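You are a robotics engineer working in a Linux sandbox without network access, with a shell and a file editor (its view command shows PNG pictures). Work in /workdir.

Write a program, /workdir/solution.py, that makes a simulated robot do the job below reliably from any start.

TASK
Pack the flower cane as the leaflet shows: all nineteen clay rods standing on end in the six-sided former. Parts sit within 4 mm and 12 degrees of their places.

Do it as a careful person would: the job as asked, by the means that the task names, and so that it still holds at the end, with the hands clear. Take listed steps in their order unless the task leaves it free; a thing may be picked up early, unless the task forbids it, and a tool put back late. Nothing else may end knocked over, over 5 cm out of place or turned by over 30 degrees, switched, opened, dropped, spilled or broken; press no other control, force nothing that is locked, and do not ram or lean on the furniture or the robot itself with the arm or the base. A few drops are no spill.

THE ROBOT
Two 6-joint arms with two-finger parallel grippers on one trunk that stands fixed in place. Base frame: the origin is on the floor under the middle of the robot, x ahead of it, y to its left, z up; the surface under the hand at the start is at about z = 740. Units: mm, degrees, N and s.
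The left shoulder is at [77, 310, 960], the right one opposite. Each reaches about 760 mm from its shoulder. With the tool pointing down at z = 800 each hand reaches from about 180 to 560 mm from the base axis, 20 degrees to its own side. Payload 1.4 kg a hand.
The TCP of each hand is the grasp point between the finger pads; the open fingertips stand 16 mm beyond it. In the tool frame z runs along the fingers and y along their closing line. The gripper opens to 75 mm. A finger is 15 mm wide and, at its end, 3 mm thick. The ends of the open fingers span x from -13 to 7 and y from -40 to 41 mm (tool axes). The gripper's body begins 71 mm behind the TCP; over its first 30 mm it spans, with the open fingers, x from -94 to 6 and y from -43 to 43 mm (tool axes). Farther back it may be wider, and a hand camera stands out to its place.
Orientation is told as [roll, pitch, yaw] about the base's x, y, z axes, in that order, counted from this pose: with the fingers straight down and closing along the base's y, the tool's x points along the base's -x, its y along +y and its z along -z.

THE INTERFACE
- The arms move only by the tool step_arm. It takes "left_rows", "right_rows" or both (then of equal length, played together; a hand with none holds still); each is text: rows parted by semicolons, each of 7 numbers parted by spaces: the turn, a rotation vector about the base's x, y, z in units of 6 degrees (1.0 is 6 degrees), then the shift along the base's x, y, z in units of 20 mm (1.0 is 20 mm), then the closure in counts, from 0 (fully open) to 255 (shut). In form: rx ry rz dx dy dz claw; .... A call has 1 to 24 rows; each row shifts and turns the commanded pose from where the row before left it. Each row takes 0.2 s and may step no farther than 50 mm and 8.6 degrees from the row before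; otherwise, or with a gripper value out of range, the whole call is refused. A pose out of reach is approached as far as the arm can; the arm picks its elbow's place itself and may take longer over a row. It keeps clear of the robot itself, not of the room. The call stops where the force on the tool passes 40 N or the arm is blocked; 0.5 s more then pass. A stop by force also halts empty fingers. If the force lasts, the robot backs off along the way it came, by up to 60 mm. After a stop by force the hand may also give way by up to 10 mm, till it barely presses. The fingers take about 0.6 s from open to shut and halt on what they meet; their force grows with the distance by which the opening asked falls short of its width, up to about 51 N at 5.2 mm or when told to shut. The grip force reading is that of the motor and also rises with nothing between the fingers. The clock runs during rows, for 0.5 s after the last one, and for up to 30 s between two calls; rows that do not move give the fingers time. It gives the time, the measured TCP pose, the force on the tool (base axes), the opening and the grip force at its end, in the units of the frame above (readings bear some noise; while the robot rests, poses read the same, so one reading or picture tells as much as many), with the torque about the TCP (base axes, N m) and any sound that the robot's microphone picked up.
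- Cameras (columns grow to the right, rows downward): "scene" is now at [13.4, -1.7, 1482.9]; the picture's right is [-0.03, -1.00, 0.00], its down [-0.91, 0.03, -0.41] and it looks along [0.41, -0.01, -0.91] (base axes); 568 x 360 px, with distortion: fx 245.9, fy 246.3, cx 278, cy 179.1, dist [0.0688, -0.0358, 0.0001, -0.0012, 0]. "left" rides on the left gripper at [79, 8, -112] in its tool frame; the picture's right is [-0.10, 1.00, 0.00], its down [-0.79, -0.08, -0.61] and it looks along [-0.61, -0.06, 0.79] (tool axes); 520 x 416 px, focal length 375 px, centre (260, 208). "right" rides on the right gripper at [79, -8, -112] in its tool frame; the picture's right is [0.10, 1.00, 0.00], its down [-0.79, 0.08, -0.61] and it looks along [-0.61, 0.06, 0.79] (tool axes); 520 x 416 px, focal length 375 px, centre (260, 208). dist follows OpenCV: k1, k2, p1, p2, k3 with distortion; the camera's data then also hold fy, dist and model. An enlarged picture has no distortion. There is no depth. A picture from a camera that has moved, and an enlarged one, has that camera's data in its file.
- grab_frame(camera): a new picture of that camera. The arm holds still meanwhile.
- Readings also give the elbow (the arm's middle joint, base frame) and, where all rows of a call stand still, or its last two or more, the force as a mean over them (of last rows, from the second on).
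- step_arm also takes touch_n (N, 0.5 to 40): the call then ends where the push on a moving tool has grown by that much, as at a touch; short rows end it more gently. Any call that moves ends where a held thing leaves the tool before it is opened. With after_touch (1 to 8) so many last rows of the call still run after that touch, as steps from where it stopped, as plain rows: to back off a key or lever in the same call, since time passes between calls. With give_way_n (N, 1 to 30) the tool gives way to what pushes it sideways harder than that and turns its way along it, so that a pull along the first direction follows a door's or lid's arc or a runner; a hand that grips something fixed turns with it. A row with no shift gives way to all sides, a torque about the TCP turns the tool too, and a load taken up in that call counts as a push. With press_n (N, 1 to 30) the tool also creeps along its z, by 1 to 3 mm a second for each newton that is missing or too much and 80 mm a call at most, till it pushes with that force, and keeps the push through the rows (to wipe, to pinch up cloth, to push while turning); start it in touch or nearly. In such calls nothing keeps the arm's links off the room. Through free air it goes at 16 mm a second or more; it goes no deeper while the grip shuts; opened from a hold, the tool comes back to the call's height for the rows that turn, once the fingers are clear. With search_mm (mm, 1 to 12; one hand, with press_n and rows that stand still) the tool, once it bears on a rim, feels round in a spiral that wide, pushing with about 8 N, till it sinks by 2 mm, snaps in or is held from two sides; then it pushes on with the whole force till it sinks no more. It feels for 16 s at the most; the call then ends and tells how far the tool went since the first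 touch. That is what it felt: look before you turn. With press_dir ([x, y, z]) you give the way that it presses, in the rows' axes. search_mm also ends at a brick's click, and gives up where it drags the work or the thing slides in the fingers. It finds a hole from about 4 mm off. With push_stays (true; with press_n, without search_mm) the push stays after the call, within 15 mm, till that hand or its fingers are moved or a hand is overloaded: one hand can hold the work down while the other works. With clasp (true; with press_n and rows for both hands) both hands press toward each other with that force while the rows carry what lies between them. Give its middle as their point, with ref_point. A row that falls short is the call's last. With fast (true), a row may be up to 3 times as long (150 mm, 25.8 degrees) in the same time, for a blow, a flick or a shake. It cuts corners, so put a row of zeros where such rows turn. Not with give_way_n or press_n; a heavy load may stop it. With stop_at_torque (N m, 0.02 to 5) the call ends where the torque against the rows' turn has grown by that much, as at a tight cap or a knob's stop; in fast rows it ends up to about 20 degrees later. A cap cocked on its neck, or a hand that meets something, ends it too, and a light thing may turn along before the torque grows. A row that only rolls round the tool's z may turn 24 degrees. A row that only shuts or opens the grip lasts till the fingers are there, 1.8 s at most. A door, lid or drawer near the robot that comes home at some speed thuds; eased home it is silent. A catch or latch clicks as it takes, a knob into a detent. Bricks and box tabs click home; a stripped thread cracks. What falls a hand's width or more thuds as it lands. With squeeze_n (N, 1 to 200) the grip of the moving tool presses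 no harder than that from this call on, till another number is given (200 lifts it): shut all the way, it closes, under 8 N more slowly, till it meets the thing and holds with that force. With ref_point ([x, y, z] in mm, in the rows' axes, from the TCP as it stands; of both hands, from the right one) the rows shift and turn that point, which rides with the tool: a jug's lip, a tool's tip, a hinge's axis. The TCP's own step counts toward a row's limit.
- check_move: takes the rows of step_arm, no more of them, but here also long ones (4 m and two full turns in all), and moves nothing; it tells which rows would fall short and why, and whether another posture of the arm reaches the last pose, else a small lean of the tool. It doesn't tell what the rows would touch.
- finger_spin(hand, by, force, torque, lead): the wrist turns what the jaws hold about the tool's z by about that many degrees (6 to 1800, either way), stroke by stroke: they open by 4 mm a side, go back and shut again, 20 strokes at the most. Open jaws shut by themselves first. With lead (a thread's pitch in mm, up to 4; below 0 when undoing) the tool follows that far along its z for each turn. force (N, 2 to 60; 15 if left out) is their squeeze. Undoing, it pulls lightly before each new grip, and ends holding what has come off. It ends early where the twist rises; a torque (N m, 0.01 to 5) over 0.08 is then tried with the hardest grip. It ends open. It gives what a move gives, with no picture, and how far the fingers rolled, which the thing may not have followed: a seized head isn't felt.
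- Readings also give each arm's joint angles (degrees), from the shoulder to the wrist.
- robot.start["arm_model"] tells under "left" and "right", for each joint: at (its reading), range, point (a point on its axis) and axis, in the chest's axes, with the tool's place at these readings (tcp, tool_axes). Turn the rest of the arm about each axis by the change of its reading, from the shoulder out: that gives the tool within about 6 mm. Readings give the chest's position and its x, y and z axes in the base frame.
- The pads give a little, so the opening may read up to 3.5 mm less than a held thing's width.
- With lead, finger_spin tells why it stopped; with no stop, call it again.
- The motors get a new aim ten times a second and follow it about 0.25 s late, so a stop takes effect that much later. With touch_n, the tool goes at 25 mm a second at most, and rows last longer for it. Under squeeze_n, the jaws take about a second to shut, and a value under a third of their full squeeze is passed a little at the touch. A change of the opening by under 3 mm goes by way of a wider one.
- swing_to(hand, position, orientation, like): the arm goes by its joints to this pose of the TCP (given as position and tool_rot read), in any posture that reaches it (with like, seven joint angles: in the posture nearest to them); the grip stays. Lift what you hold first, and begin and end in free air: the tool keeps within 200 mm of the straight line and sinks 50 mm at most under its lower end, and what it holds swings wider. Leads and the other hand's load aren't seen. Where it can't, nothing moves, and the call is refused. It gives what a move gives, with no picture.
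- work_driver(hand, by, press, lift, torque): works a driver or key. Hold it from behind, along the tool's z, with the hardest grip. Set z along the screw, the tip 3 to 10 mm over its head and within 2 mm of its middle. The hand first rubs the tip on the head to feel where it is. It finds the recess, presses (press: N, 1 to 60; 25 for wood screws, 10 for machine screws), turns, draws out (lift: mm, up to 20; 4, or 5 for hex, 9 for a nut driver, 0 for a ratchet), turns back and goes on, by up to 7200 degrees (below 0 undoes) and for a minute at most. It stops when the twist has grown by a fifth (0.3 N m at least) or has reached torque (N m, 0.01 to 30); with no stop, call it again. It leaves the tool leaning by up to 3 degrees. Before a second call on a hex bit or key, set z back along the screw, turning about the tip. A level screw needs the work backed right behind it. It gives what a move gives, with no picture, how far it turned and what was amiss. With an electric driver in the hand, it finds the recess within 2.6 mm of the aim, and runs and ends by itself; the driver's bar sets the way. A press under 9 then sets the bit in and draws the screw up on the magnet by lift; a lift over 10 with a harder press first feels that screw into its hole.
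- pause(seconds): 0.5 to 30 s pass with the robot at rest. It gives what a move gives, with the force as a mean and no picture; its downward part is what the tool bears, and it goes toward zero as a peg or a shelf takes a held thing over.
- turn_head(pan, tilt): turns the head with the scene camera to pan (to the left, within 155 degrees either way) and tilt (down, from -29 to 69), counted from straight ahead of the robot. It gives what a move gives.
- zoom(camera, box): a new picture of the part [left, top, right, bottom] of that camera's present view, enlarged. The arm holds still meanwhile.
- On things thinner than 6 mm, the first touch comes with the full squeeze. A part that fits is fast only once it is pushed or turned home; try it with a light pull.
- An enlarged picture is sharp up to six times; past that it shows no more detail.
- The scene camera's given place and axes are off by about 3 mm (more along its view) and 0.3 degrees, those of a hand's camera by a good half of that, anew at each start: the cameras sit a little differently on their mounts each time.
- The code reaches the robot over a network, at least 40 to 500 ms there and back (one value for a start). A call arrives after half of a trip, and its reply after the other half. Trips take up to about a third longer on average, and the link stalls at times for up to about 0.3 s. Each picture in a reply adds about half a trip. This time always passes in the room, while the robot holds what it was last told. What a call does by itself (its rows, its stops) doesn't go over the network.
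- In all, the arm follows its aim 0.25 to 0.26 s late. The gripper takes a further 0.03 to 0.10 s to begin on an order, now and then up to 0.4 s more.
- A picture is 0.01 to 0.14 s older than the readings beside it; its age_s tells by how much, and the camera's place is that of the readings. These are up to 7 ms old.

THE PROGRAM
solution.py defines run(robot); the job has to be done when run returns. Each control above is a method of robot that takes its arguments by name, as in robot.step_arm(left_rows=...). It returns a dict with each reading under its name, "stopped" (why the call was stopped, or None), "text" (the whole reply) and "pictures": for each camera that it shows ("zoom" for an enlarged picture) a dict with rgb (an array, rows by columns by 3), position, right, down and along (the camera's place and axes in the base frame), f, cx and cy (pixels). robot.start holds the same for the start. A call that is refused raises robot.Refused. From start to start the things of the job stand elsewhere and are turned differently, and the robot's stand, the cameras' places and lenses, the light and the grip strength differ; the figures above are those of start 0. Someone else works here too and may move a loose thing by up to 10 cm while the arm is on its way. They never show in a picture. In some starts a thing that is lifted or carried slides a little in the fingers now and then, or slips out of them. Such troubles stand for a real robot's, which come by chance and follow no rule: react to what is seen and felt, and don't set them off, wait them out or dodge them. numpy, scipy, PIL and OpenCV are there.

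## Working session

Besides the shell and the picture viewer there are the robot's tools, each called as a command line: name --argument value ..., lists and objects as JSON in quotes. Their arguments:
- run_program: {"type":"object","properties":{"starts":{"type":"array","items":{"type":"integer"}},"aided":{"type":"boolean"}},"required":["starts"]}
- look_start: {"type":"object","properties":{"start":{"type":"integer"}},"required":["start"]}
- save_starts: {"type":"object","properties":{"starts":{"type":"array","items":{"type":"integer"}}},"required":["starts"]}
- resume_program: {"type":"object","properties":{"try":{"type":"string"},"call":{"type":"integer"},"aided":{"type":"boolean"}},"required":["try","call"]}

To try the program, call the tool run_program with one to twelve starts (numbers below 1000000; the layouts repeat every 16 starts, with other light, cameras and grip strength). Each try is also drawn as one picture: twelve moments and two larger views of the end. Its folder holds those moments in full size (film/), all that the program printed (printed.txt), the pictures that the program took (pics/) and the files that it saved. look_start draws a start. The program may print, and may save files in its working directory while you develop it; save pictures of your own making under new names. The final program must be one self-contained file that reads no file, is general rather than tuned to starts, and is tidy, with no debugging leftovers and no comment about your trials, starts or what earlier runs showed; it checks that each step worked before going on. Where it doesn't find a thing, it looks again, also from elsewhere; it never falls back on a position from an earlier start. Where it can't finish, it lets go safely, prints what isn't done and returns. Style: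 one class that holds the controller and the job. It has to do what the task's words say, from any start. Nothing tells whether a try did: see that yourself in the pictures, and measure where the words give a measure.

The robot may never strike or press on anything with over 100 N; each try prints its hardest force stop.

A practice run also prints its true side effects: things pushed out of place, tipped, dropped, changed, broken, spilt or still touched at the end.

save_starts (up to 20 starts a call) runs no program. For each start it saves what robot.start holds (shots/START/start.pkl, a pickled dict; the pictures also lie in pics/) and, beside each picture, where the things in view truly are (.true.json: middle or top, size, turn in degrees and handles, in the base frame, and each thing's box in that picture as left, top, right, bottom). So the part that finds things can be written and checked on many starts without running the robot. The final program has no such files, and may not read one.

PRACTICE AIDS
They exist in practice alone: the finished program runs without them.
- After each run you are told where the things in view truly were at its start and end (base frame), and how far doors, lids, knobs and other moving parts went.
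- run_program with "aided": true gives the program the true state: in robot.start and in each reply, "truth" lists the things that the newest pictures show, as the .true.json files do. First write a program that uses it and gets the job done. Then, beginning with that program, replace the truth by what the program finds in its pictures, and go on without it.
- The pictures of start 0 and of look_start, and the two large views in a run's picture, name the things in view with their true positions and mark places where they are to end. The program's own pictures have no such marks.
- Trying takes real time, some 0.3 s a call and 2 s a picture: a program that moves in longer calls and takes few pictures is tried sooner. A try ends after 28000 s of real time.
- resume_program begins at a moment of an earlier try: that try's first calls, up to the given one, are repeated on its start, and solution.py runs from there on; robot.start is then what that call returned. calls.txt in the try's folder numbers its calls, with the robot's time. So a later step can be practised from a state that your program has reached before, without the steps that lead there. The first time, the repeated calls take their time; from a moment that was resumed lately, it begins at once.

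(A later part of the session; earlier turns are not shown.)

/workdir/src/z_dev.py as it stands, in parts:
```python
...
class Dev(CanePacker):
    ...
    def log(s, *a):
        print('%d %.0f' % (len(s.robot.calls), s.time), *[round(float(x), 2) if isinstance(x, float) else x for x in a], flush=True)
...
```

```bash
cd /workdir; python - <<'EOF'
import pickle,sys,numpy as np
np.set_printoptions(precision=2,suppress=True,linewidth=220,floatmode='fixed',sign=' ')
st,calls,moves,snaps=pickle.load(open('runs/014_start160/log.pkl','rb'))
for i,(side,d,way,lag,cq,miss,free,u) in enumerate(moves):
    if i in(14,15,17,20,29) : print(i,u,'bend',round(u[2]+76.24,1))
    if i>33: print(side[0],int(free),'step',np.clip(d,-9,9),'miss',miss,'c-q',cq,round(u[2]+76.24))
for i in(36,37,40): print(calls[i][1],calls[i][2]['text'][-160:].replace('\n','|'))
EOF
```

```text
14 [ 30.00  70.65 -62.61 -13.59   0.53  93.06] bend 13.6
15 [ 30.00  70.03 -54.44 -21.14   0.53  93.06] bend 21.8
17 [ 30.11  71.16 -55.24 -21.39   0.45  92.96] bend 21.0
20 [ 30.12  71.72 -56.43 -20.52   0.40  93.07] bend 19.8
29 [ 30.19  72.22 -66.06 -11.95  -0.26  92.73] bend 10.2
r 1 step [ 0.00 -0.22  0.00  0.00  0.23  0.00] miss [-0.08  0.01 -0.03 -0.00  0.07 -0.02] c-q [-0.13 -1.46  0.03 -0.22  0.79  0.18] 85
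r 1 step [-0.08 -4.54 -3.65  8.26 -0.59 -0.12] miss [ 0.17 -0.15  0.40 -0.36  0.12  0.12] c-q [-0.25 -1.60 -1.40  0.86 -0.71 -0.26] 81
r 1 step [ 9.00  9.00 -9.00  9.00  9.00  9.00] miss [-0.56 -0.26  0.07  0.23  0.08 -0.01] c-q [-0.07  1.42  0.47 -0.49  0.82  0.64] 49
r 1 step [-0.31 -0.25  1.98 -1.89 -0.00 -0.12] miss [ 0.00 -0.44  0.43 -0.30 -0.02 -0.20] c-q [-0.30 -1.94  0.83 -0.88  0.47 -0.50] 50
r 1 step [-0.00  1.68  3.62 -5.61 -0.02 -0.20] miss [-0.02  0.07 -0.14  0.16  0.10  0.00] c-q [-0.19  1.60  0.51 -0.59 -0.68 -0.41] 54
r 0 step [-0.38  1.07 -0.46 -0.48  0.42  0.34] miss [-0.27  0.11  0.26 -0.07  0.00  0.16] c-q [-0.48  1.67 -1.34 -0.73  0.79  0.79] 53
r 1 step [-0.30  0.36  0.00  0.00  0.00  0.00] miss [-0.38  0.13  0.15  0.09 -0.05 -0.03] c-q [-0.55  1.69 -0.67 -0.36  0.43  0.44] 53
r 1 step [-0.46  0.32  0.00  0.00  0.00 -0.60] miss [-0.32  0.08  0.01  0.04 -0.02 -0.10] c-q [-0.63  1.70 -0.39 -0.17  0.24 -0.50] 53
r 1 step [ 0.00  0.00  0.00  0.00 -0.93 -0.61] miss [ 0.17  0.02 -0.05 -0.09 -0.70  0.28] c-q [-0.27  1.04 -0.28 -0.19 -1.34 -0.20] 53
r 1 step [ 0.00  0.00  0.00  0.00 -0.14  0.85] miss [-0.03 -0.05  0.13 -0.11 -0.05  0.29] c-q [-0.18  0.58 -0.05 -0.22 -1.07  0.90] 53
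r 1 step [ 0.00  0.00  0.00  0.00 -0.16  0.19] miss [ 0.06 -0.03  0.03 -0.05 -0.18  0.19] c-q [-0.07  0.32 -0.00 -0.18 -1.21  0.94] 53
r 1 step [ 0.00  0.00  0.00  0.00  0.00  0.34] miss [-0.11 -0.04  0.07 -0.03 -0.01  0.04] c-q [-0.11  0.16  0.07 -0.13 -0.73  0.89] 53
r 1 step [ 0.00  0.00  0.00  0.00 -0.37 -0.53] miss [ 0.04  0.00 -0.03 -0.02 -0.20  0.06] c-q [-0.05  0.09  0.01 -0.10 -1.30 -0.27] 53
r 1 step [ 0.00  0.00  0.00  0.00  0.00  0.39] miss [-0.04  0.04 -0.06  0.01 -0.03 -0.01] c-q [-0.05  0.09 -0.05 -0.05 -0.81  0.87] 53
r 1 step [ 0.00  0.00  0.00  0.00 -0.13  0.00] miss [-0.02 -0.04  0.09 -0.09 -0.07 -0.03] c-q [-0.04  0.02  0.05 -0.12 -1.28  0.49] 53
r 1 step [ 0.00  0.00  0.00  0.00  0.00  0.26] miss [-0.11 -0.01  0.01  0.00  0.05  0.15] c-q [-0.09  0.00  0.04 -0.07 -0.72  1.01] 53
r 1 step [ 0.00  0.00  0.00  0.00 -0.31  0.00] miss [-0.01  0.01 -0.03 -0.11 -0.19 -0.05] c-q [-0.07  0.01 -0.01 -0.15 -1.42  0.56] 53
r 1 step [-0.01 -2.29 -3.19  5.48  0.93  0.03] miss [ 0.04  0.27 -0.33  0.08 -0.08 -0.40] c-q [-0.02 -1.48 -1.88  1.11  0.71  0.58] 50
{'right_rows': '-0.02285 0.10445 -0.17736 -0.14848 -0.11932 -0.55634 255;-0.03725 0.04063 -0.02634 -0.04998 -0.01428 -0.38658 255;-0.00639 0.00530 0.00169 -0.00084 0.00465 -0.21409 255;-0.00639 0.00529 0.00169 -0.00316 0.00328 -0.21409 255;-0.00639 0.00529 0.00169 -0.00549 0.00191 -0.21406 255;-0.00639 0.00529 0.00170 -0.00781 0.00054 -0.21398 255;-0.00639 0.00529 0.00170 -0.01013 -0.00083 -0.21387 255;-0.00288 0.00238 0.00077 -0.00531 -0.00082 -0.09620 255;-0.00224 0.00185 0.00060 -0.00446 -0.00083 -0.07480 255;-0.00128 0.00106 0.00034 -0.00267 -0.00055 -0.04273 255;0.00000 0.00000 0.00000 0.00000 0.00000 0.00000 255'} ool's z of: [10.0, -20.0]|chest position: [0.0, -0.1, 959.9]|chest axes: [[1.0, 0.0, 0.0001],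 [0.0, 1.0, 0.0], [-0.0001, 0.0, 1.0]]|head pan, tilt: [-0.1, 57.0]
{'right_rows': '0.21587 -0.29892 0.00418 0.28865 0.11663 1.15700 255;0.09975 -0.16997 -0.00000 0.15492 0.09091 0.40963 255;0.05445 -0.09278 0.00000 0.09027 0.05297 0.17627 255;0.02450 -0.04175 -0.00000 0.04028 0.02364 0.07975 255;0.01906 -0.03247 0.00000 0.03118 0.01830 0.06221 255;0.01089 -0.01856 -0.00000 0.01776 0.01042 0.03562 255;0.00000 0.00000 0.00000 0.00000 0.00000 0.00000 255'} t the tool's z of: [10.0, -20.0]|chest position: [0.0, -0.1, 959.9]|chest axes: [[1.0, 0.0, 0.0], [0.0, 1.0, 0.0], [0.0, 0.0, 1.0]]|head pan, tilt: [-0.1, 57.0]
{'right_rows': '0.00264 -0.09875 -0.01776 0.03624 0.06515 0.15985 255;0.02326 0.00913 0.02966 0.01756 0.03793 -0.07290 255;0.00848 0.00616 0.01292 0.00322 0.01365 -0.03061 255;0.00660 0.00478 0.01005 0.00247 0.01060 -0.02381 255;0.00378 0.00273 0.00574 0.00140 0.00605 -0.01361 255;0.00000 0.00000 0.00000 0.00000 0.00000 0.00000 255'} t the tool's z of: [10.0, -20.0]|chest position: [0.0, -0.1, 959.9]|chest axes: [[1.0, 0.0, 0.0], [0.0, 1.0, 0.0], [0.0, 0.0, 1.0]]|head pan, tilt: [-0.1, 57.0]
```

```bash
cd /workdir && ls && wc -l src/*.py && cat build.py && cat src/a_geo.py
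```

```text
build.py
dev
pics
runs
shots
solution.py
src
start0
tmp
  301 src/a_geo.py
  374 src/b_vis.py
  171 src/c_kin.py
  681 src/d_job.py
   47 src/z_dev.py
 1574 total
import sys,re
src=''.join(open('src/%s.py'%n).read() for n in('a_geo','b_vis','c_kin','d_job'))
if sys.argv[1]=='final':
    out=''.join(l for l in src.splitlines(True) if not l.rstrip().endswith('#D'))
else:
    out=src+open('src/z_dev.py').read()+'\nLIMIT=%s\n'%sys.argv[1]
open(sys.argv[2] if len(sys.argv)>2 else 'solution.py','w').write(out);compile(out,'s','exec')
"""Packs the flower cane: six fillers, six leaves, six petals and the centre, on end in the former.

Units are mm and degrees. A pose is a 4 x 4 matrix. The hand frame has the tool's axes and its
origin midway between the fingertips.
"""
import itertools
import math
from types import SimpleNamespace as Record

import cv2
import numpy as np
from scipy.spatial import ConvexHull
from scipy.spatial.transform import Rotation

# ---------------------------------------------------------------- poses

UP = np.array([0., 0., 1.])


def pose(rotation=None, position=(0., 0., 0.)):
    rotation = np.eye(3) if rotation is None else np.asarray(rotation)
    T = np.zeros(np.broadcast_shapes(rotation.shape[:-2], np.shape(position)[:-1]) + (4, 4))
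    T[..., :3, :3], T[..., :3, 3], T[..., 3, 3] = rotation, position, 1
    return T


def shift(x=0., y=0., z=0.):
    return pose(None, (x, y, z))


def spin(axis, degrees):
    """Rotation matrices about the x (0), y (1) or z (2) axis."""
    a = np.radians(degrees)
    i, j = (axis + 1) % 3, (axis + 2) % 3
    R = np.zeros(np.shape(a) + (3, 3))
    R[..., axis, axis] = 1
    R[..., i, i] = R[..., j, j] = np.cos(a)
    R[..., j, i], R[..., i, j] = np.sin(a), -np.sin(a)
    return R


def turned(vector):
    return Rotation.from_rotvec(vector, degrees=True).as_matrix()


def turn_of(R):
    return Rotation.from_matrix(R).as_rotvec(degrees=True)


def invert(T):
    Rt = np.swapaxes(T[..., :3, :3], -1, -2)
    return pose(Rt, -(Rt @ T[..., :3, 3:])[..., 0])


def carry(T, points):
    return points @ np.swapaxes(T[..., :3, :3], -1, -2) + (T[..., None, :3, 3] if T.ndim > 2 else T[:3, 3])


def difference(A, B):
    """The shift and the turn that take pose B to pose A."""
    return np.concatenate([A[..., :3, 3] - B[..., :3, 3],
                           turn_of(A[..., :3, :3] @ np.swapaxes(B[..., :3, :3], -1, -2))], -1)


def nudged(T, step):
    return pose(turned(step[..., 3:]) @ T[..., :3, :3], T[..., :3, 3] + step[..., :3])


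def heading(T):
    return math.degrees(math.atan2(T[1, 0] - T[0, 1], T[0, 0] + T[1, 1]))


def unit(v):
    return v / np.maximum(np.linalg.norm(v, axis=-1, keepdims=True), 1e-9)


def apart(A, B):
    """Level distance between two poses."""
    return np.linalg.norm(A[..., :2, 3] - B[..., :2, 3], axis=-1)


# ---------------------------------------------------------------- shapes

OUTLINE, CREASE, PRINT = range(3)
KINDS = ("filler", "leaf", "petal", "centre")
NO_CLAY = len(KINDS)
TABLE_Z, TILE_Z, FLOOR_Z = 740., 746., 748.
HALF, CHAMFER = 17., 1.2
WALL_INNER, WALL_OUTER, WALL_HEIGHT, PLATE = 45.2, 53.1, 15.85, 74.6


def normals(polygon):
    sides = np.roll(polygon, -1, 0) - polygon
    return unit(np.c_[sides[:, 1], -sides[:, 0]])


def inset(polygon, by):
    n = normals(polygon)
    m = np.roll(n, 1, 0)
    return polygon - by * (n + m) / (1 + (n * m).sum(1))[:, None]


def bevelled(polygon, by=.53):
    along = unit(np.roll(polygon, -1, 0) - polygon)
    return np.stack([polygon - by * np.roll(along, 1, 0), polygon + by * along], 1).reshape(-1, 2)


def mirrored(half):
    half = np.array(half, float)
    other = half[::-1] * [1, -1]
    return np.vstack([half, other[other[:, 1] != 0]])


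def regular(radius, count):
    return radius * spin(2, np.arange(count) * 360 / count)[:, :2, 0]


def dotted(polygon, step):
    """Points all round a polygon."""
    return np.vstack([np.linspace(a, b, math.ceil(np.linalg.norm(b - a) / step), endpoint=False)
                      for a, b in zip(polygon, np.roll(polygon, -1, 0))])


def at_height(polygon, z):
    return np.c_[polygon, np.full(len(polygon), z)]


def prism(polygon, low, high):
    return np.vstack([at_height(polygon, low), at_height(polygon, high)])


def box(low, high):
    return np.array(list(itertools.product(*zip(low, high))), float)


def faces(corners):
    planes = ConvexHull(corners).equations
    return planes[np.unique(planes.round(3), axis=0, return_index=True)[1]]


def edge_marks(a, b, face1, face2, side, sort, step, trim=0.):
    """Points on an edge. A row holds the point, the edge's direction, the normals of its two faces,
    the direction to its outer (or brighter) side, and its sort."""
    length = np.linalg.norm(b - a)
    count = max(1, round((length - 2 * trim) / step))
    spots = length / 2 + (np.arange(count) - (count - 1) / 2) * (length - 2 * trim) / count
    return [np.r_[a + unit(b - a) * s, unit(b - a), face1, face2, side, sort] for s in spots]


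def shape(marks, solids, clay=NO_CLAY, **more):
    """A thing that can be tracked. Its marks also name their clay and the solid that they lie on."""
    tags = np.tile([clay, -1 if clay == NO_CLAY else 0], (len(marks), 1))
    return Record(marks=np.c_[np.array(marks), tags], solids=solids, **more)


def former_shape():
    inner, outer = (regular(a / math.cos(math.pi / 6), 6) for a in (WALL_INNER, WALL_OUTER))
    h, c = WALL_HEIGHT, 1.5
    marks, solids = [], []
    for i in range(6):
        ends = [i, (i + 1) % 6]
        wall = np.vstack([outer[ends], inner[ends[::-1]]])
        solids.append(faces(np.vstack([prism(wall, 0, h - c), at_height(inset(wall, c), h)])))
        for ring, sign in ((outer, 1), (inner, -1)):
            n = sign * spin(2, 60 * i + 30)[:, 0]
            a, b = at_height(ring[ends], 0)
            slope, low, top = unit(n + UP), UP * (h - c), UP * h - n * c
            marks += edge_marks(a, b, n, -UP, n, OUTLINE, 2.5, 2)
            marks += edge_marks(a + low, b + low, n, slope, n, CREASE, 2.5, 2)
            marks += edge_marks(a + top, b + top, slope, UP, n, OUTLINE, 2.5, 3)
    w = PLATE - .3
    for R in spin(2, np.arange(4) * 90):
        marks += edge_marks(R @ [w, -w, -.3], R @ [w, w, -.3], R[:, 0], UP, R[:, 0], OUTLINE, 3, 4)
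    return shape(marks, solids, skin=at_height(np.vstack([dotted(inner, 5), dotted(outer, 5)]), h))


def rod_shape(kind, section, grips, rests, lines=(), rings=()):
    """A rod about its middle, with +x outward in the cane. Lines (ends, half width) are dark, and rings
    (middle, radius, +1 if bright inside) are printed on both ends. A grip is (closing direction, x, y,
    cost); a rest is the direction of a side that the rod can lie on."""
    waist, cap = section, inset(section, CHAMFER)
    if len(section) < 12:
        waist, cap = bevelled(waist), bevelled(cap)
    n = at_height(normals(waist), 0)
    marks = []
    for i, corner in enumerate(at_height(waist, 0)):
        reach = UP * (HALF - CHAMFER)
        marks += edge_marks(corner - reach, corner + reach, n[i - 1], n[i], n[i - 1] + n[i], OUTLINE, 1.8, .5)
    for end in (UP, -UP):
        low, top = at_height(waist, end[2] * (HALF - CHAMFER)), at_height(cap, end[2] * HALF)
        for i in range(len(waist)):
            j, slope = (i + 1) % len(waist), unit(n[i] + end)
            if np.linalg.norm(low[j] - low[i]) > 1.5:
                marks += edge_marks(low[i], low[j], n[i], slope, n[i] + slope, OUTLINE, 1.8, .3)
                marks += edge_marks(top[i], top[j], slope, end, slope + end, OUTLINE, 1.8, .3)
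        for x0, y0, x1, y1, width in lines:
            for flip in (1, -1) if y1 else (1,):
                a, b = at_height([(x0, flip * y0), (x1, flip * y1)], end[2] * HALF)
                for side in np.outer((1, -1), np.cross(UP, unit(b - a))):
                    marks += edge_marks(a + side * width, b + side * width, end, end, side, PRINT, 1.8)
        for x, y, radius, bright in rings:
            for R in spin(2, np.arange(12) * 30):
                point = [x, y, 0] + end * HALF + radius * R[:, 0]
                marks.append(np.r_[point, R[:, 1], end, end, -bright * R[:, 0], PRINT])
    corners = np.vstack([prism(waist, CHAMFER - HALF, HALF - CHAMFER), prism(cap, -HALF, HALF)])
    skin = np.vstack([at_height(dotted(waist, 4), z) for z in (-HALF, -6, 6, HALF)] + [prism(.4 * section, -HALF, HALF)])
    return shape(marks, [faces(prism(section, -HALF, HALF))], KINDS.index(kind),
                 section=waist, corners=corners, skin=skin, grips=grips, rests=rests)


FORMER = former_shape()
RODS = {
    "filler": rod_shape(
        "filler", mirrored([(7.21, 22.72), (-7.21, 6.39)]),
        grips=[(0, 0, 0, 0), (90, 6.8, 0, 3)], rests=[0, 180, 138.6, -138.6],
        rings=[(3.14, 9.05, 2.04, 1), (3.14, -9.05, 2.04, 1), (-2.01, 0, 2.04, 1)]),
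    "leaf": rod_shape(
        "leaf", mirrored([(13.47, 1.954), (-7.56, 9.02), (-13.47, 0)]),
        grips=[(71.4, -4, -.8, 0), (-71.4, -4, .8, 0), (0, 0, 0, 3)], rests=[71.4, -71.4, 146.8, -146.8],
        lines=[(-9, 0, 10.5, 0, .42)] + [(5.389 * k - 9.97, 1.2, 5.389 * k - 10.755 + .655 * y, y, .337)
                                         for k, y in enumerate((6, 4.8, 3.4, 2.1))]),
    "petal": rod_shape(
        "petal", mirrored([(9.63, 6.31), (0.01, 11.15), (-9.63, 5.59)]),
        grips=[(0, 0, 0, 0), (61.6, 0, .2, .3), (-61.6, 0, -.2, .3)], rests=[0, 180, 63.3, -63.3, 120, -120],
        lines=[(-6.87, 0, 3.6, 0, .28), (-6.87, 1.7, 2.13, 3.05, .28), (-6.87, 3.5, .43, 6.08, .28)]),
    "centre": rod_shape(
        "centre", regular(9.66, 24),
        grips=[(a, 0, 0, 0) for a in range(0, 180, 15)], rests=[0],
        rings=[(0, 0, 2.65, -1), (0, 0, 5.37, 1), (0, 0, 7.27, -1)]),
}
END_OVER_END = pose(spin(0, 180))


def joined(parts):
    """One rigid shape from (shape, pose) pairs."""
    marks, solids = [], []
    for part, T in parts:
        m = part.marks.copy()
        m[:, :15] = (m[:, :15].reshape(-1, 3) @ T[:3, :3].T).reshape(-1, 15)
        m[:, :3] += T[:3, 3]
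        m[m[:, 17] >= 0, 17] += len(solids)
        marks.append(m)
        solids += [planes @ invert(T) for planes in part.solids]
    return Record(marks=np.vstack(marks), solids=solids)


def resting(kind, side, yaw, x, y, ground):
    """The pose of a rod that stands on end (side is None) or lies on the side in that direction."""
    R = spin(2, yaw) if side is None else spin(2, yaw) @ spin(1, 90) @ spin(2, -side)
    return pose(R, (x, y, ground - (RODS[kind].corners @ R[2]).min()))


def stands(T):
    return abs(T[2, 2]) > .9


# The hand: the pad's outline (x, z), and the convex pieces of a finger, the body and the camera.
PAD = np.array([(5.5, 0), (-5.5, 0), (-16.7, -13.4), (-23.3, -26), (7.4, -26)])
FINGER = [np.array([(x, y, z) for x, z in PAD for y in (0, 3.2 - .18 * z)]),
          np.vstack([box((-23.3, 0, -26), (7.4, 7.9, -26)), box((-41, 0, -58), (10, 28, -58))]),
          np.vstack([box((-41, 0, -58), (10, 28, -58)), box((-56, 0, -86), (10, 30, -86))])]
BODY = [box((-95, -45, -116), (8, 45, -84)), box((-95, -52, -220), (25, 52, -116))]
CAMERA = box((-24, -24, -30), (24, 24, 2))


def finger_corners(gap):
    return [(piece + [0, gap / 2, 0]) * [1, sign, 1] for piece in FINGER for sign in (1, -1)]


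def fingers_shape(gap):
    """The edges that the dark fingertips show to the hand's camera."""
    edges = [((5.5, 0, 0), (-5.5, 0, 0), (0, -1, 0)), ((-5.5, 0, 0), (-16.7, 0, -13.4), (0, -1, 0)),
             ((5.5, 3.1, -1), (5, 7.6, -24), (0, 1, 0)), ((5.5, 0, 0), (5.5, 1, 0), (1, 0, 1))]
    marks, facing = [], unit(np.array([1., 0, -1]))
    for sign, (a, b, side) in itertools.product((1, -1), np.array(edges, float)):
        flip, out = np.array([1, sign, 1]), np.array([0, gap / 2, 0])
        marks += edge_marks((a + out) * flip, (b + out) * flip, facing, facing, side * flip, PRINT, 1.5)
    return shape(marks, [])


def slot_poses():
    """Where each rod belongs in the former's frame, in the leaflet's order."""
    rings = (("filler", 37.5, 30, 6), ("leaf", 37.4, 0, 6), ("petal", 20.2, 30, 6), ("centre", 0, 0, 1))
    return [(kind, pose(spin(2, first + 60 * k)) @ shift(radius, 0, HALF))
            for kind, radius, first, count in rings for k in range(count)]


def room_around(kind, T, others, offsets):
    """The free play of an upright rod at T, shifted by each offset along its own x and y, among the
    other (kind, pose) rods and the walls. All poses are in the former's frame."""
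    def outline(k, P):
        return carry(P, at_height(RODS[k].section, 0))[:, :2]

    own, moves = outline(kind, T), offsets @ T[:2, :2].T
    walls = normals(regular(1, 6))
    room = (WALL_INNER - (own @ walls.T).max(0) - moves @ walls.T).min(1)
    for other in itertools.starmap(outline, others):
        sense = [np.sign(np.linalg.det([p[1] - p[0], p[2] - p[1]])) for p in (own, other)]
        axes = np.vstack([sense[0] * normals(own), -sense[1] * normals(other)])
        room = np.minimum(room, ((other @ axes.T).min(0) - (own @ axes.T).max(0) - moves @ axes.T).max(1))
    return room
```

```bash
cd /workdir && cat src/b_vis.py
```

```text
# ---------------------------------------------------------------- pictures

def tints(colours):
    """Red over green and blue over green, in logarithms."""
    level = np.log(colours + 12.)
    return level[..., 0] - level[..., 1], level[..., 2] - level[..., 1]


def is_white(colours):
    red, blue = tints(colours)
    return (blue - red > -.27) & (colours[..., 1] > 85)


def is_wood(colours):
    red, blue = tints(colours)
    return (red > .07) & (red < .5) & (blue < -.17) & (blue > -.8) & (colours[..., 1] > 60)


def colour_gains(picture):
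    """Channel gains that give the table's wood its usual tint."""
    colours = cv2.blur(picture["rgb"], (3, 3)).astype(float)
    wood = colours[is_wood(colours) & (colours[..., 1] > 100)]
    if len(wood) < 3000:
        return np.ones(3)
    red, blue = np.median(tints(wood), 1)
    return np.exp(np.clip([.16 - red, 0, -.33 - blue], -.07, .07) * [1, 1, .6])


def clay_maps(image):
    """How surely each pixel shows each kind of clay, from 0 to 1."""
    red, blue = tints(image)
    margins = [np.minimum(np.minimum(-red - .05, blue + .1), blue - red - .1) / .07,
               np.minimum(np.minimum(-red - .12, -blue - .3), .65 * red - blue + .05) / .1,
               np.minimum(red - .05, blue + .3 * red - .1) / .09,
               np.minimum(red - .05, -.8 * red - blue - .5) / .15]
    return np.clip(.5 + np.stack(margins, -1) / 2, 0, 1).astype(np.float32)


def make_view(picture, gains):
    """A picture with its lens, its camera's pose, and the solids (camera frame) that block its sight."""
    u, _, vt = np.linalg.svd(np.array([picture["right"], picture["down"], picture["along"]]).T)
    image = cv2.GaussianBlur(np.float32(np.minimum(picture["rgb"] * gains, 255 * gains.min())), (0, 0), .6)
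    return Record(pose=pose(u @ vt, picture["position"]), image=image, clay=clay_maps(image),
                  focal=np.array([picture["f"], picture.get("fy", picture["f"])]),
                  centre=np.array([picture["cx"], picture["cy"]]) - .5,
                  dist=np.array(picture.get("dist", np.zeros(5)), float),
                  size=np.array(image.shape[1::-1]), blockers=[], covered=np.zeros(image.shape[:2], np.uint8))


def pixels(view, points):
    """Where points of the camera's frame show."""
    p = points[..., :2] / np.maximum(points[..., 2:], 1e-3)
    if view.dist.any():
        k1, k2, p1, p2, k3 = view.dist
        r, x, y = np.minimum((p * p).sum(-1, keepdims=True), 2.2), p[..., :1], p[..., 1:]
        p = p * (1 + r * (k1 + r * (k2 + r * k3))) + np.concatenate(
            [2 * p1 * x * y + p2 * (r + 2 * x * x), p1 * (r + 2 * y * y) + 2 * p2 * x * y], -1)
    return p * view.focal + view.centre


def shows(view, points):
    """Where points of the base frame show."""
    return pixels(view, carry(invert(view.pose), np.asarray(points, float)))


def ray(view, pixel):
    """The direction (camera frame) in which a pixel looks."""
    direction = np.r_[(pixel - view.centre) / view.focal, 1]
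    for _ in range(6):
        direction[:2] += (pixel - pixels(view, direction)) / view.focal
    return unit(direction)


def on_level(view, pixel, z):
    direction = view.pose[:3, :3] @ ray(view, pixel)
    return view.pose[:3, 3] + direction * (z - view.pose[2, 3]) / min(direction[2], -.05)


def within(view, spots, margin=0):
    return ((spots >= margin) & (spots <= view.size - 1 - margin)).all(-1)


def sample(image, spots, border=cv2.BORDER_REPLICATE):
    spots = spots.astype(np.float32)
    return cv2.remap(image, spots[..., 0], spots[..., 1], cv2.INTER_LINEAR, borderMode=border)


def paint(canvas, spots, value=1):
    hull = cv2.convexHull(np.int32(np.clip(spots, -2000, 2000) * 16))
    return cv2.fillConvexPoly(canvas, hull, value, shift=4)


def block(view, corners):
    """Notes a convex solid (camera frame) that hides what lies behind it."""
    view.blockers.append(faces(corners))
    paint(view.covered, pixels(view, corners))


def hidden(planes, eye, points, margin):
    a = planes[:, :3] @ eye + planes[:, 3] - margin
    b = points @ planes[:, :3].T + planes[:, 3] - margin
    t = a / np.where(a == b, 1e-9, a - b)
    enters = np.where((a > 0) & (b <= 0), t, 0).max(1)
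    leaves = np.where((a <= 0) & (b > 0), t, 1).min(1)
    return ~((a > 0) & (b > 0)).any(1) & (enters < leaves)


def visible_marks(view, thing, T, others=()):
    """The marks of a thing at T (camera frame) that can be seen past the other solids (same frame)."""
    m, eye = thing.marks, invert(T)[:3, 3]
    sight = unit(eye - m[:, :3])
    a, b = (sight * m[:, 6:9]).sum(1), (sight * m[:, 9:12]).sum(1)
    sharp = a * view.focal[0] / T[2, 3] > .9
    facing = np.select([m[:, 15] == OUTLINE, m[:, 15] == CREASE], [a * b < 0, np.maximum(a, b) > 0], (a > .25) & sharp)
    points = carry(T, m[:, :3])
    m = m[facing & (points[:, 2] > 20) & within(view, pixels(view, points), 4)]
    for k, planes in enumerate(thing.solids):
        m = m[(m[:, 17] == k) | ~hidden(planes, eye, m[:, :3], -.05)]
    for planes, margin in [(p, .8) for p in view.blockers] + [(p, -.2) for p in others]:
        m = m[~hidden(planes, np.zeros(3), carry(T, m[:, :3]), margin)]
    return m


def projected(view, marks, T):
    """The marks' pixels, and the directions across them toward their outer side."""
    points = carry(T, marks[:, :3])
    spots = pixels(view, points)
    along, side = (pixels(view, points + .1 * marks[:, k:k + 3] @ T[:3, :3].T) - spots for k in (3, 12))
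    across = unit(np.c_[along[:, 1], -along[:, 0]])
    return spots, across * np.where((across * side).sum(1) < 0, -1, 1)[:, None]


def profiles(image, spots, across, radius):
    line = spots[:, None] + np.arange(-radius, radius + 1)[:, None] * across[:, None]
    along = np.c_[-across[:, 1], across[:, 0]][:, None]
    return sum(sample(image, line + k * along) for k in (-1.2, 0, 1.2)) / 3


def find_edges(view, marks, spots, across, radius):
    """How far across each mark the nearest fitting edge lies, and how much it can be trusted."""
    colour = profiles(view.image, spots, across, radius + 2)
    slope = (colour[:, 2:] - colour[:, :-2]) / 2
    is_print = marks[:, 15] == PRINT
    strength = np.where(is_print[:, None], slope.sum(2) / math.sqrt(3), np.linalg.norm(slope, axis=2))
    middle = strength[:, 1:-1]
    score = middle * ((middle >= strength[:, 2:]) & (middle > strength[:, :-2]))
    rows = np.flatnonzero((marks[:, 16] != NO_CLAY) & ~is_print)
    if len(rows):
        clay = profiles(view.clay, spots[rows], across[rows], radius + 3)[np.arange(len(rows)), :, np.int_(marks[rows, 16])]
        score[rows] *= clay[:, :-6] * (1 - clay[:, 6:])
    steps = np.arange(-radius, radius + 1)
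    k = np.argmax(np.minimum(score, 25 + .3 * score) * np.exp(-.6 * (steps / radius) ** 2), 1)
    i = np.arange(len(k))
    a, b, c = strength[i, k], strength[i, k + 1], strength[i, k + 2]
    offset = steps[k] + np.clip(.5 * (a - c) / np.minimum(a - 2 * b + c, -1e-6), -1, 1)
    return offset, np.clip((score[i, k] - 2) / 10, 0, 1)


def firmness(mm, degrees):
    """The information matrix of a pose that is known to within these bounds."""
    return np.diag(1 / np.r_[np.ones(3) * mm, np.ones(3) * degrees] ** 2)


def both(R):
    return np.kron(np.eye(2), R)


def track(view, thing, T, prior, radii, others=(), anchor=None):
    """Fits a thing's pose to the picture's edges. The pose, and the prior information that ties it to the
    anchor, are in the base frame. Gives the pose, the picture's information on it, and the share of
    the marks that were met."""
    back, axes = invert(view.pose), both(view.pose[:3, :3])
    T, anchor = back @ T, back @ (T if anchor is None else anchor)
    prior, others = axes.T @ prior @ axes, [planes @ view.pose for planes in others]
    for stage, radius in enumerate(radii):
        if stage in (0, len(radii) - 2):
            marks = visible_marks(view, thing, T, others)
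        if len(marks) < 12:
            return Record(pose=view.pose @ T, information=np.zeros((6, 6)), support=0., count=0)
        spots, across = projected(view, marks, T)
        offset, trust = find_edges(view, marks, spots, across, radius)
        if radius > 1.2 * view.focal[0] / T[2, 3]:
            trust = trust * np.where((marks[:, 15] == PRINT) & (marks[:, 16] != NO_CLAY), .2, 1)
        found, lens = spots + offset[:, None] * across, across * view.focal
        for step in range(5):
            points = carry(T, marks[:, :3])
            gradient = np.c_[lens, -(lens * points[:, :2]).sum(1) / points[:, 2]] / points[:, 2:]
            J = np.c_[gradient, np.radians(np.cross(points - T[:3, 3], gradient))]
            miss = ((found - pixels(view, points)) * across).sum(1)
            scale = max(.45 * radius * .72 ** step, .4)
            weight = trust / (1 + (miss / scale) ** 2) ** 2 / (3 * scale ** 2)
            information = J.T @ (J * weight[:, None])
            T = nudged(T, np.linalg.solve(information + prior, J.T @ (weight * miss) + prior @ difference(anchor, T)))
    met = (np.abs(miss) < max(.8, .2 * view.focal[0] / T[2, 3])) & (trust > 0)
    return Record(pose=view.pose @ T, information=axes @ information @ axes.T, support=met.mean(), count=met.sum())


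def slid_to(view, T, pixel):
    """A pose (camera frame) swung about the camera so that its origin shows at the pixel."""
    axis = np.cross(unit(T[:3, 3]), ray(view, pixel))
    return pose(turned(np.degrees(axis))) @ T


def spot_former(view):
    """Finds the bright hexagon on its dark plate in a view of the whole table."""
    xs, ys = np.arange(200, 760, 2.), np.arange(-450, 450, 2.)
    grid = np.stack(np.meshgrid(xs, ys, [FLOOR_Z + 12], indexing="ij"), -1)[:, :, 0]
    level = np.log(sample(view.image, shows(view, grid)).mean(2) + 10)
    patch = np.stack(np.meshgrid(*[np.arange(-88, 89, 2.)] * 2, indexing="ij"), -1)
    found = []
    for yaw in range(-45, 45, 5):
        local = patch @ spin(2, yaw)[:2, :2]
        radius = (local @ normals(regular(1, 6)).T).max(2)
        wall, plate = (radius > 46) & (radius < 52), (radius > 58) & (np.abs(local).max(2) < 66)
        score = cv2.filter2D(level, -1, np.float32(wall / wall.sum() - plate / plate.sum()))
        i, j = np.unravel_index(score.argmax(), score.shape)
        found.append((score[i, j], pose(spin(2, yaw), (xs[i], ys[j], FLOOR_Z))))
    return max(found, key=lambda f: f[0])


def lock_on(view, thing, T, reach):
    """A first pose for tracking a thing that may show up to so many pixels from where it is expected."""
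    level = np.log(view.image.mean(2) + 15)
    gx, gy = (cv2.GaussianBlur(cv2.Sobel(level, cv2.CV_32F, *d), (0, 0), 1.5) for d in ((1, 0), (0, 1)))
    T = invert(view.pose) @ T
    marks = visible_marks(view, thing, T)[::2]
    if len(marks) < 6:
        return view.pose @ T
    moves = np.stack(np.meshgrid(*[np.arange(-reach, reach + 1, 2.)] * 2), -1).reshape(-1, 1, 2)
    found = []
    for angle, scale in itertools.product(np.linspace(-1, 1, 7) * reach / 8, 1 + np.linspace(-1, 1, 3) * reach / 1000):
        guess = pose(turned(angle * T[:3, 2]) @ T[:3, :3], T[:3, 3] * scale)
        spots, across = projected(view, marks, guess)
        slope = sum(sample(g, spots + moves, cv2.BORDER_CONSTANT) * n for g, n in zip((gx, gy), across.T))
        score = np.minimum(np.abs(slope), 1.2).mean(1)
        found.append((score.max(), slid_to(view, guess, pixels(view, guess[:3, 3]) + moves[score.argmax(), 0])))
    return view.pose @ max(found, key=lambda f: f[0])[1]


def clay_patch(view, kind):
    """+1 where the kind's clay shows, -1 where something else does, and 0 where the hand is in the way."""
    return (2 * view.clay[..., KINDS.index(kind)] - 1) * (1 - view.covered)


def match_outlines(view, evidence, kind, guesses, reach):
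    """Slides each guess (base frame) by up to reach mm to where its silhouette takes in the most clay.
    Gives (area in mm2, share of the silhouette, pose), best first."""
    back = invert(view.pose)
    middle = (back @ guesses[0])[:3, 3]
    grain = .7 * view.focal[0] / middle[2]
    half, slack = 52, math.ceil(reach / .7)
    origin = pixels(view, middle)
    steps = np.arange(-half - slack, half + slack + 1) * grain
    patch = sample(cv2.blur(evidence, (math.ceil(grain) | 1,) * 2), origin + np.stack(np.meshgrid(steps, steps), -1),
                   cv2.BORDER_CONSTANT)
    patch = cv2.morphologyEx(patch, cv2.MORPH_CLOSE, np.ones((3, 3)))
    moves = np.stack(np.meshgrid(*[np.arange(-slack, slack + 1)] * 2), -1)
    toll = np.where(np.linalg.norm(moves, axis=2) > slack, 1e4, 0)
    found = []
    for guess in guesses:
        T = back @ guess
        spots = (pixels(view, carry(T, RODS[kind].corners)) - origin) / grain + half
        inside = cv2.resize(paint(np.zeros((6 * half + 3,) * 2, np.float32), 3 * spots + 1), (2 * half + 1,) * 2,
                            interpolation=cv2.INTER_AREA)
        rim = cv2.dilate(inside, np.ones((5, 5))) - inside
        score = cv2.matchTemplate(patch, inside - .5 * rim, cv2.TM_CCORR) - .5 * rim.sum() - toll
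        k = np.unravel_index(score.argmax(), score.shape)
        direction = ray(view, pixels(view, T[:3, 3]) + moves[k] * grain)
        T = pose(T[:3, :3], direction * T[2, 3] / direction[2])
        found.append((.49 * score[k], score[k] / inside.sum(), view.pose @ T))
    return sorted(found, key=lambda f: -f[0])


def pale_end(view, T):
    """How much paler a petal's end face is on its inner half than on its outer half."""
    z = HALF * np.sign((view.pose[:3, 3] - T[:3, 3]) @ T[:3, 2])
    half = np.stack(np.meshgrid(np.linspace(3, 7.5, 6), np.linspace(-4.5, 4.5, 9), [z]), -1)[:, :, 0]
    spots = [shows(view, carry(T, half * [sign, 1, 1])) for sign in (-1, 1)]
    inner, outer = (np.log(sample(view.image, s)[..., 1].mean() + 12) for s in spots)
    return inner - outer


def rest_poses(kind, x, y, ground, lying=True):
    yaws = [0] if kind == "centre" else range(0, 360, 10)
    poses = [resting(kind, None, yaw, x, y, ground) for yaw in yaws]
    if lying:
        sides = [side for side in RODS[kind].rests if side >= 0]
        poses += [resting(kind, side, yaw, x, y, ground) for side in sides
                  for yaw in range(0, 180 if side in (0, 180) else 360, 12)]
    return poses


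def ground_under(view, x, y):
    ring = at_height(regular(20, 24) + [x, y], TILE_Z)
    colours = sample(view.image, shows(view, ring)[None])
    return TILE_Z if is_white(colours).sum() > is_wood(colours).sum() else TABLE_Z


def spot_rods(view, kind, ignore):
    """The rods of one kind in an enlarged view of the table, as (fit, pose)."""
    evidence = np.where(ignore, -1, clay_patch(view, kind)).astype(np.float32)
    found = []
    for _ in range(14):
        blobs = cv2.morphologyEx(np.uint8(evidence > 0), cv2.MORPH_CLOSE, np.ones((3, 3)))
        count, labels, stats, middles = cv2.connectedComponentsWithStats(blobs)
        if count < 2 or stats[1:, 4].max() < 60:
            break
        k = 1 + stats[1:, 4].argmax()
        x, y, _ = on_level(view, middles[k], TILE_Z + HALF)
        scale = view.focal[0] / carry(invert(view.pose), np.array([x, y, TILE_Z]))[2]
        corners = np.array([stats[k, :2], stats[k, :2] + stats[k, 2:4]])
        if not (150 < x < 800 and abs(y) < 750 and 200 < stats[k, 4] / scale ** 2 < 4500 and within(view, corners, 2).all()):
            evidence[labels == k] = -1
            continue
        ground = ground_under(view, x, y)
        x, y, _ = on_level(view, middles[k], ground + HALF - 3)
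        guesses = rest_poses(kind, x, y, ground)
        ranked = match_outlines(view, evidence, kind, guesses, 6 + max(0, stats[k, 2:4].max() / scale - 45) / 2)
        bonus = [(.04 * stands(T) + (.25 * pale_end(view, T) if kind == "petal" and stands(T) else 0)) for _, _, T in ranked]
        best = int(np.argmax([area / ranked[0][0] + extra for (area, _, _), extra in zip(ranked, bonus)]))
        _, fit, T = ranked[best]
        height = ground - (RODS[kind].corners @ T[2, :3]).min()
        T[:3, 3] = on_level(view, shows(view, T[:3, 3]), height)
        found.append((fit, T))
        taken = paint(np.zeros_like(blobs), shows(view, carry(T, RODS[kind].corners)))
        evidence[cv2.dilate(taken, np.ones((3, 3))) > 0] = -1
        if fit < .3:
            evidence[labels == k] = -1
    return found


def spot_leaflets(view):
    """The corners (base frame) of the white cards that lean back at the table's far side."""
    white = cv2.morphologyEx(np.uint8(is_white(view.image)), cv2.MORPH_OPEN, np.ones((2, 2)))
    cards = []
    for contour in cv2.findContours(white, cv2.RETR_EXTERNAL, cv2.CHAIN_APPROX_NONE)[0]:
        if cv2.contourArea(contour) < 2000:
            continue
        quad = cv2.approxPolyN(contour, 4)[0].astype(float)
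        quad = quad[np.argsort(quad[:, 1])]
        feet = np.array([on_level(view, p, TABLE_Z + 1) for p in sorted(quad[2:], key=lambda p: p[0])])
        if not 480 < feet[:, 0].min() < 1000 or on_level(view, quad[:2].mean(0), TABLE_Z)[0] < feet[:, 0].mean() + 300:
            continue
        rise = 304 * (UP * math.cos(math.radians(26)) + np.cross(UP, unit(feet[1] - feet[0])) * math.sin(math.radians(26)))
        cards.append(np.vstack([feet, feet + rise]))
    return cards


def clutter_points(view, cards):
    """Points on the leaflets and on the extruder's green barrel."""
    u, v = (a.reshape(-1, 1) for a in np.meshgrid(np.linspace(-.02, 1.02, 24), np.linspace(0, 1, 20)))
    points = [card[0] + u * (card[1] - card[0]) + v * (card[2] - card[0]) for card in cards]
    red, blue = tints(view.image)
    count, labels, stats, _ = cv2.connectedComponentsWithStats(np.uint8((red < -.3) & (blue < 0) & (blue > .75 * red)))
    for k in 1 + np.flatnonzero(stats[1:, 4] > 60):
        spots = np.argwhere(labels == k)[:, ::-1]
        feet = np.array([on_level(view, spot, TABLE_Z + 12) for spot in spots[::3]])
        foot = feet[np.linalg.norm(feet - view.pose[:3, 3], axis=1).argmin()]
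        middle = foot[:2] + 12 * unit(foot[:2] - view.pose[:2, 3])
        points += [at_height(regular(20, 10) + middle, foot[2] + z) for z in range(10, 141, 13)]
    return np.vstack(points + [np.zeros((0, 3))])


def level_spots(view, former):
    """Places on the bare table between the arms where a rod can be stood."""
    spots = []
    for x, y in itertools.product(range(210, 480, 40), range(-280, 281, 40)):
        disc = np.vstack([at_height(regular(r, 16) + [x, y], TABLE_Z) for r in (6, 18, 30, 40)])
        clear = np.abs(carry(invert(former), np.array([x, y, FLOOR_Z]))).max() > PLATE + 45
        if clear and is_wood(sample(view.image, shows(view, disc)[None])).all():
            spots.append(np.array([x, y, TABLE_Z]))
    return spots
```

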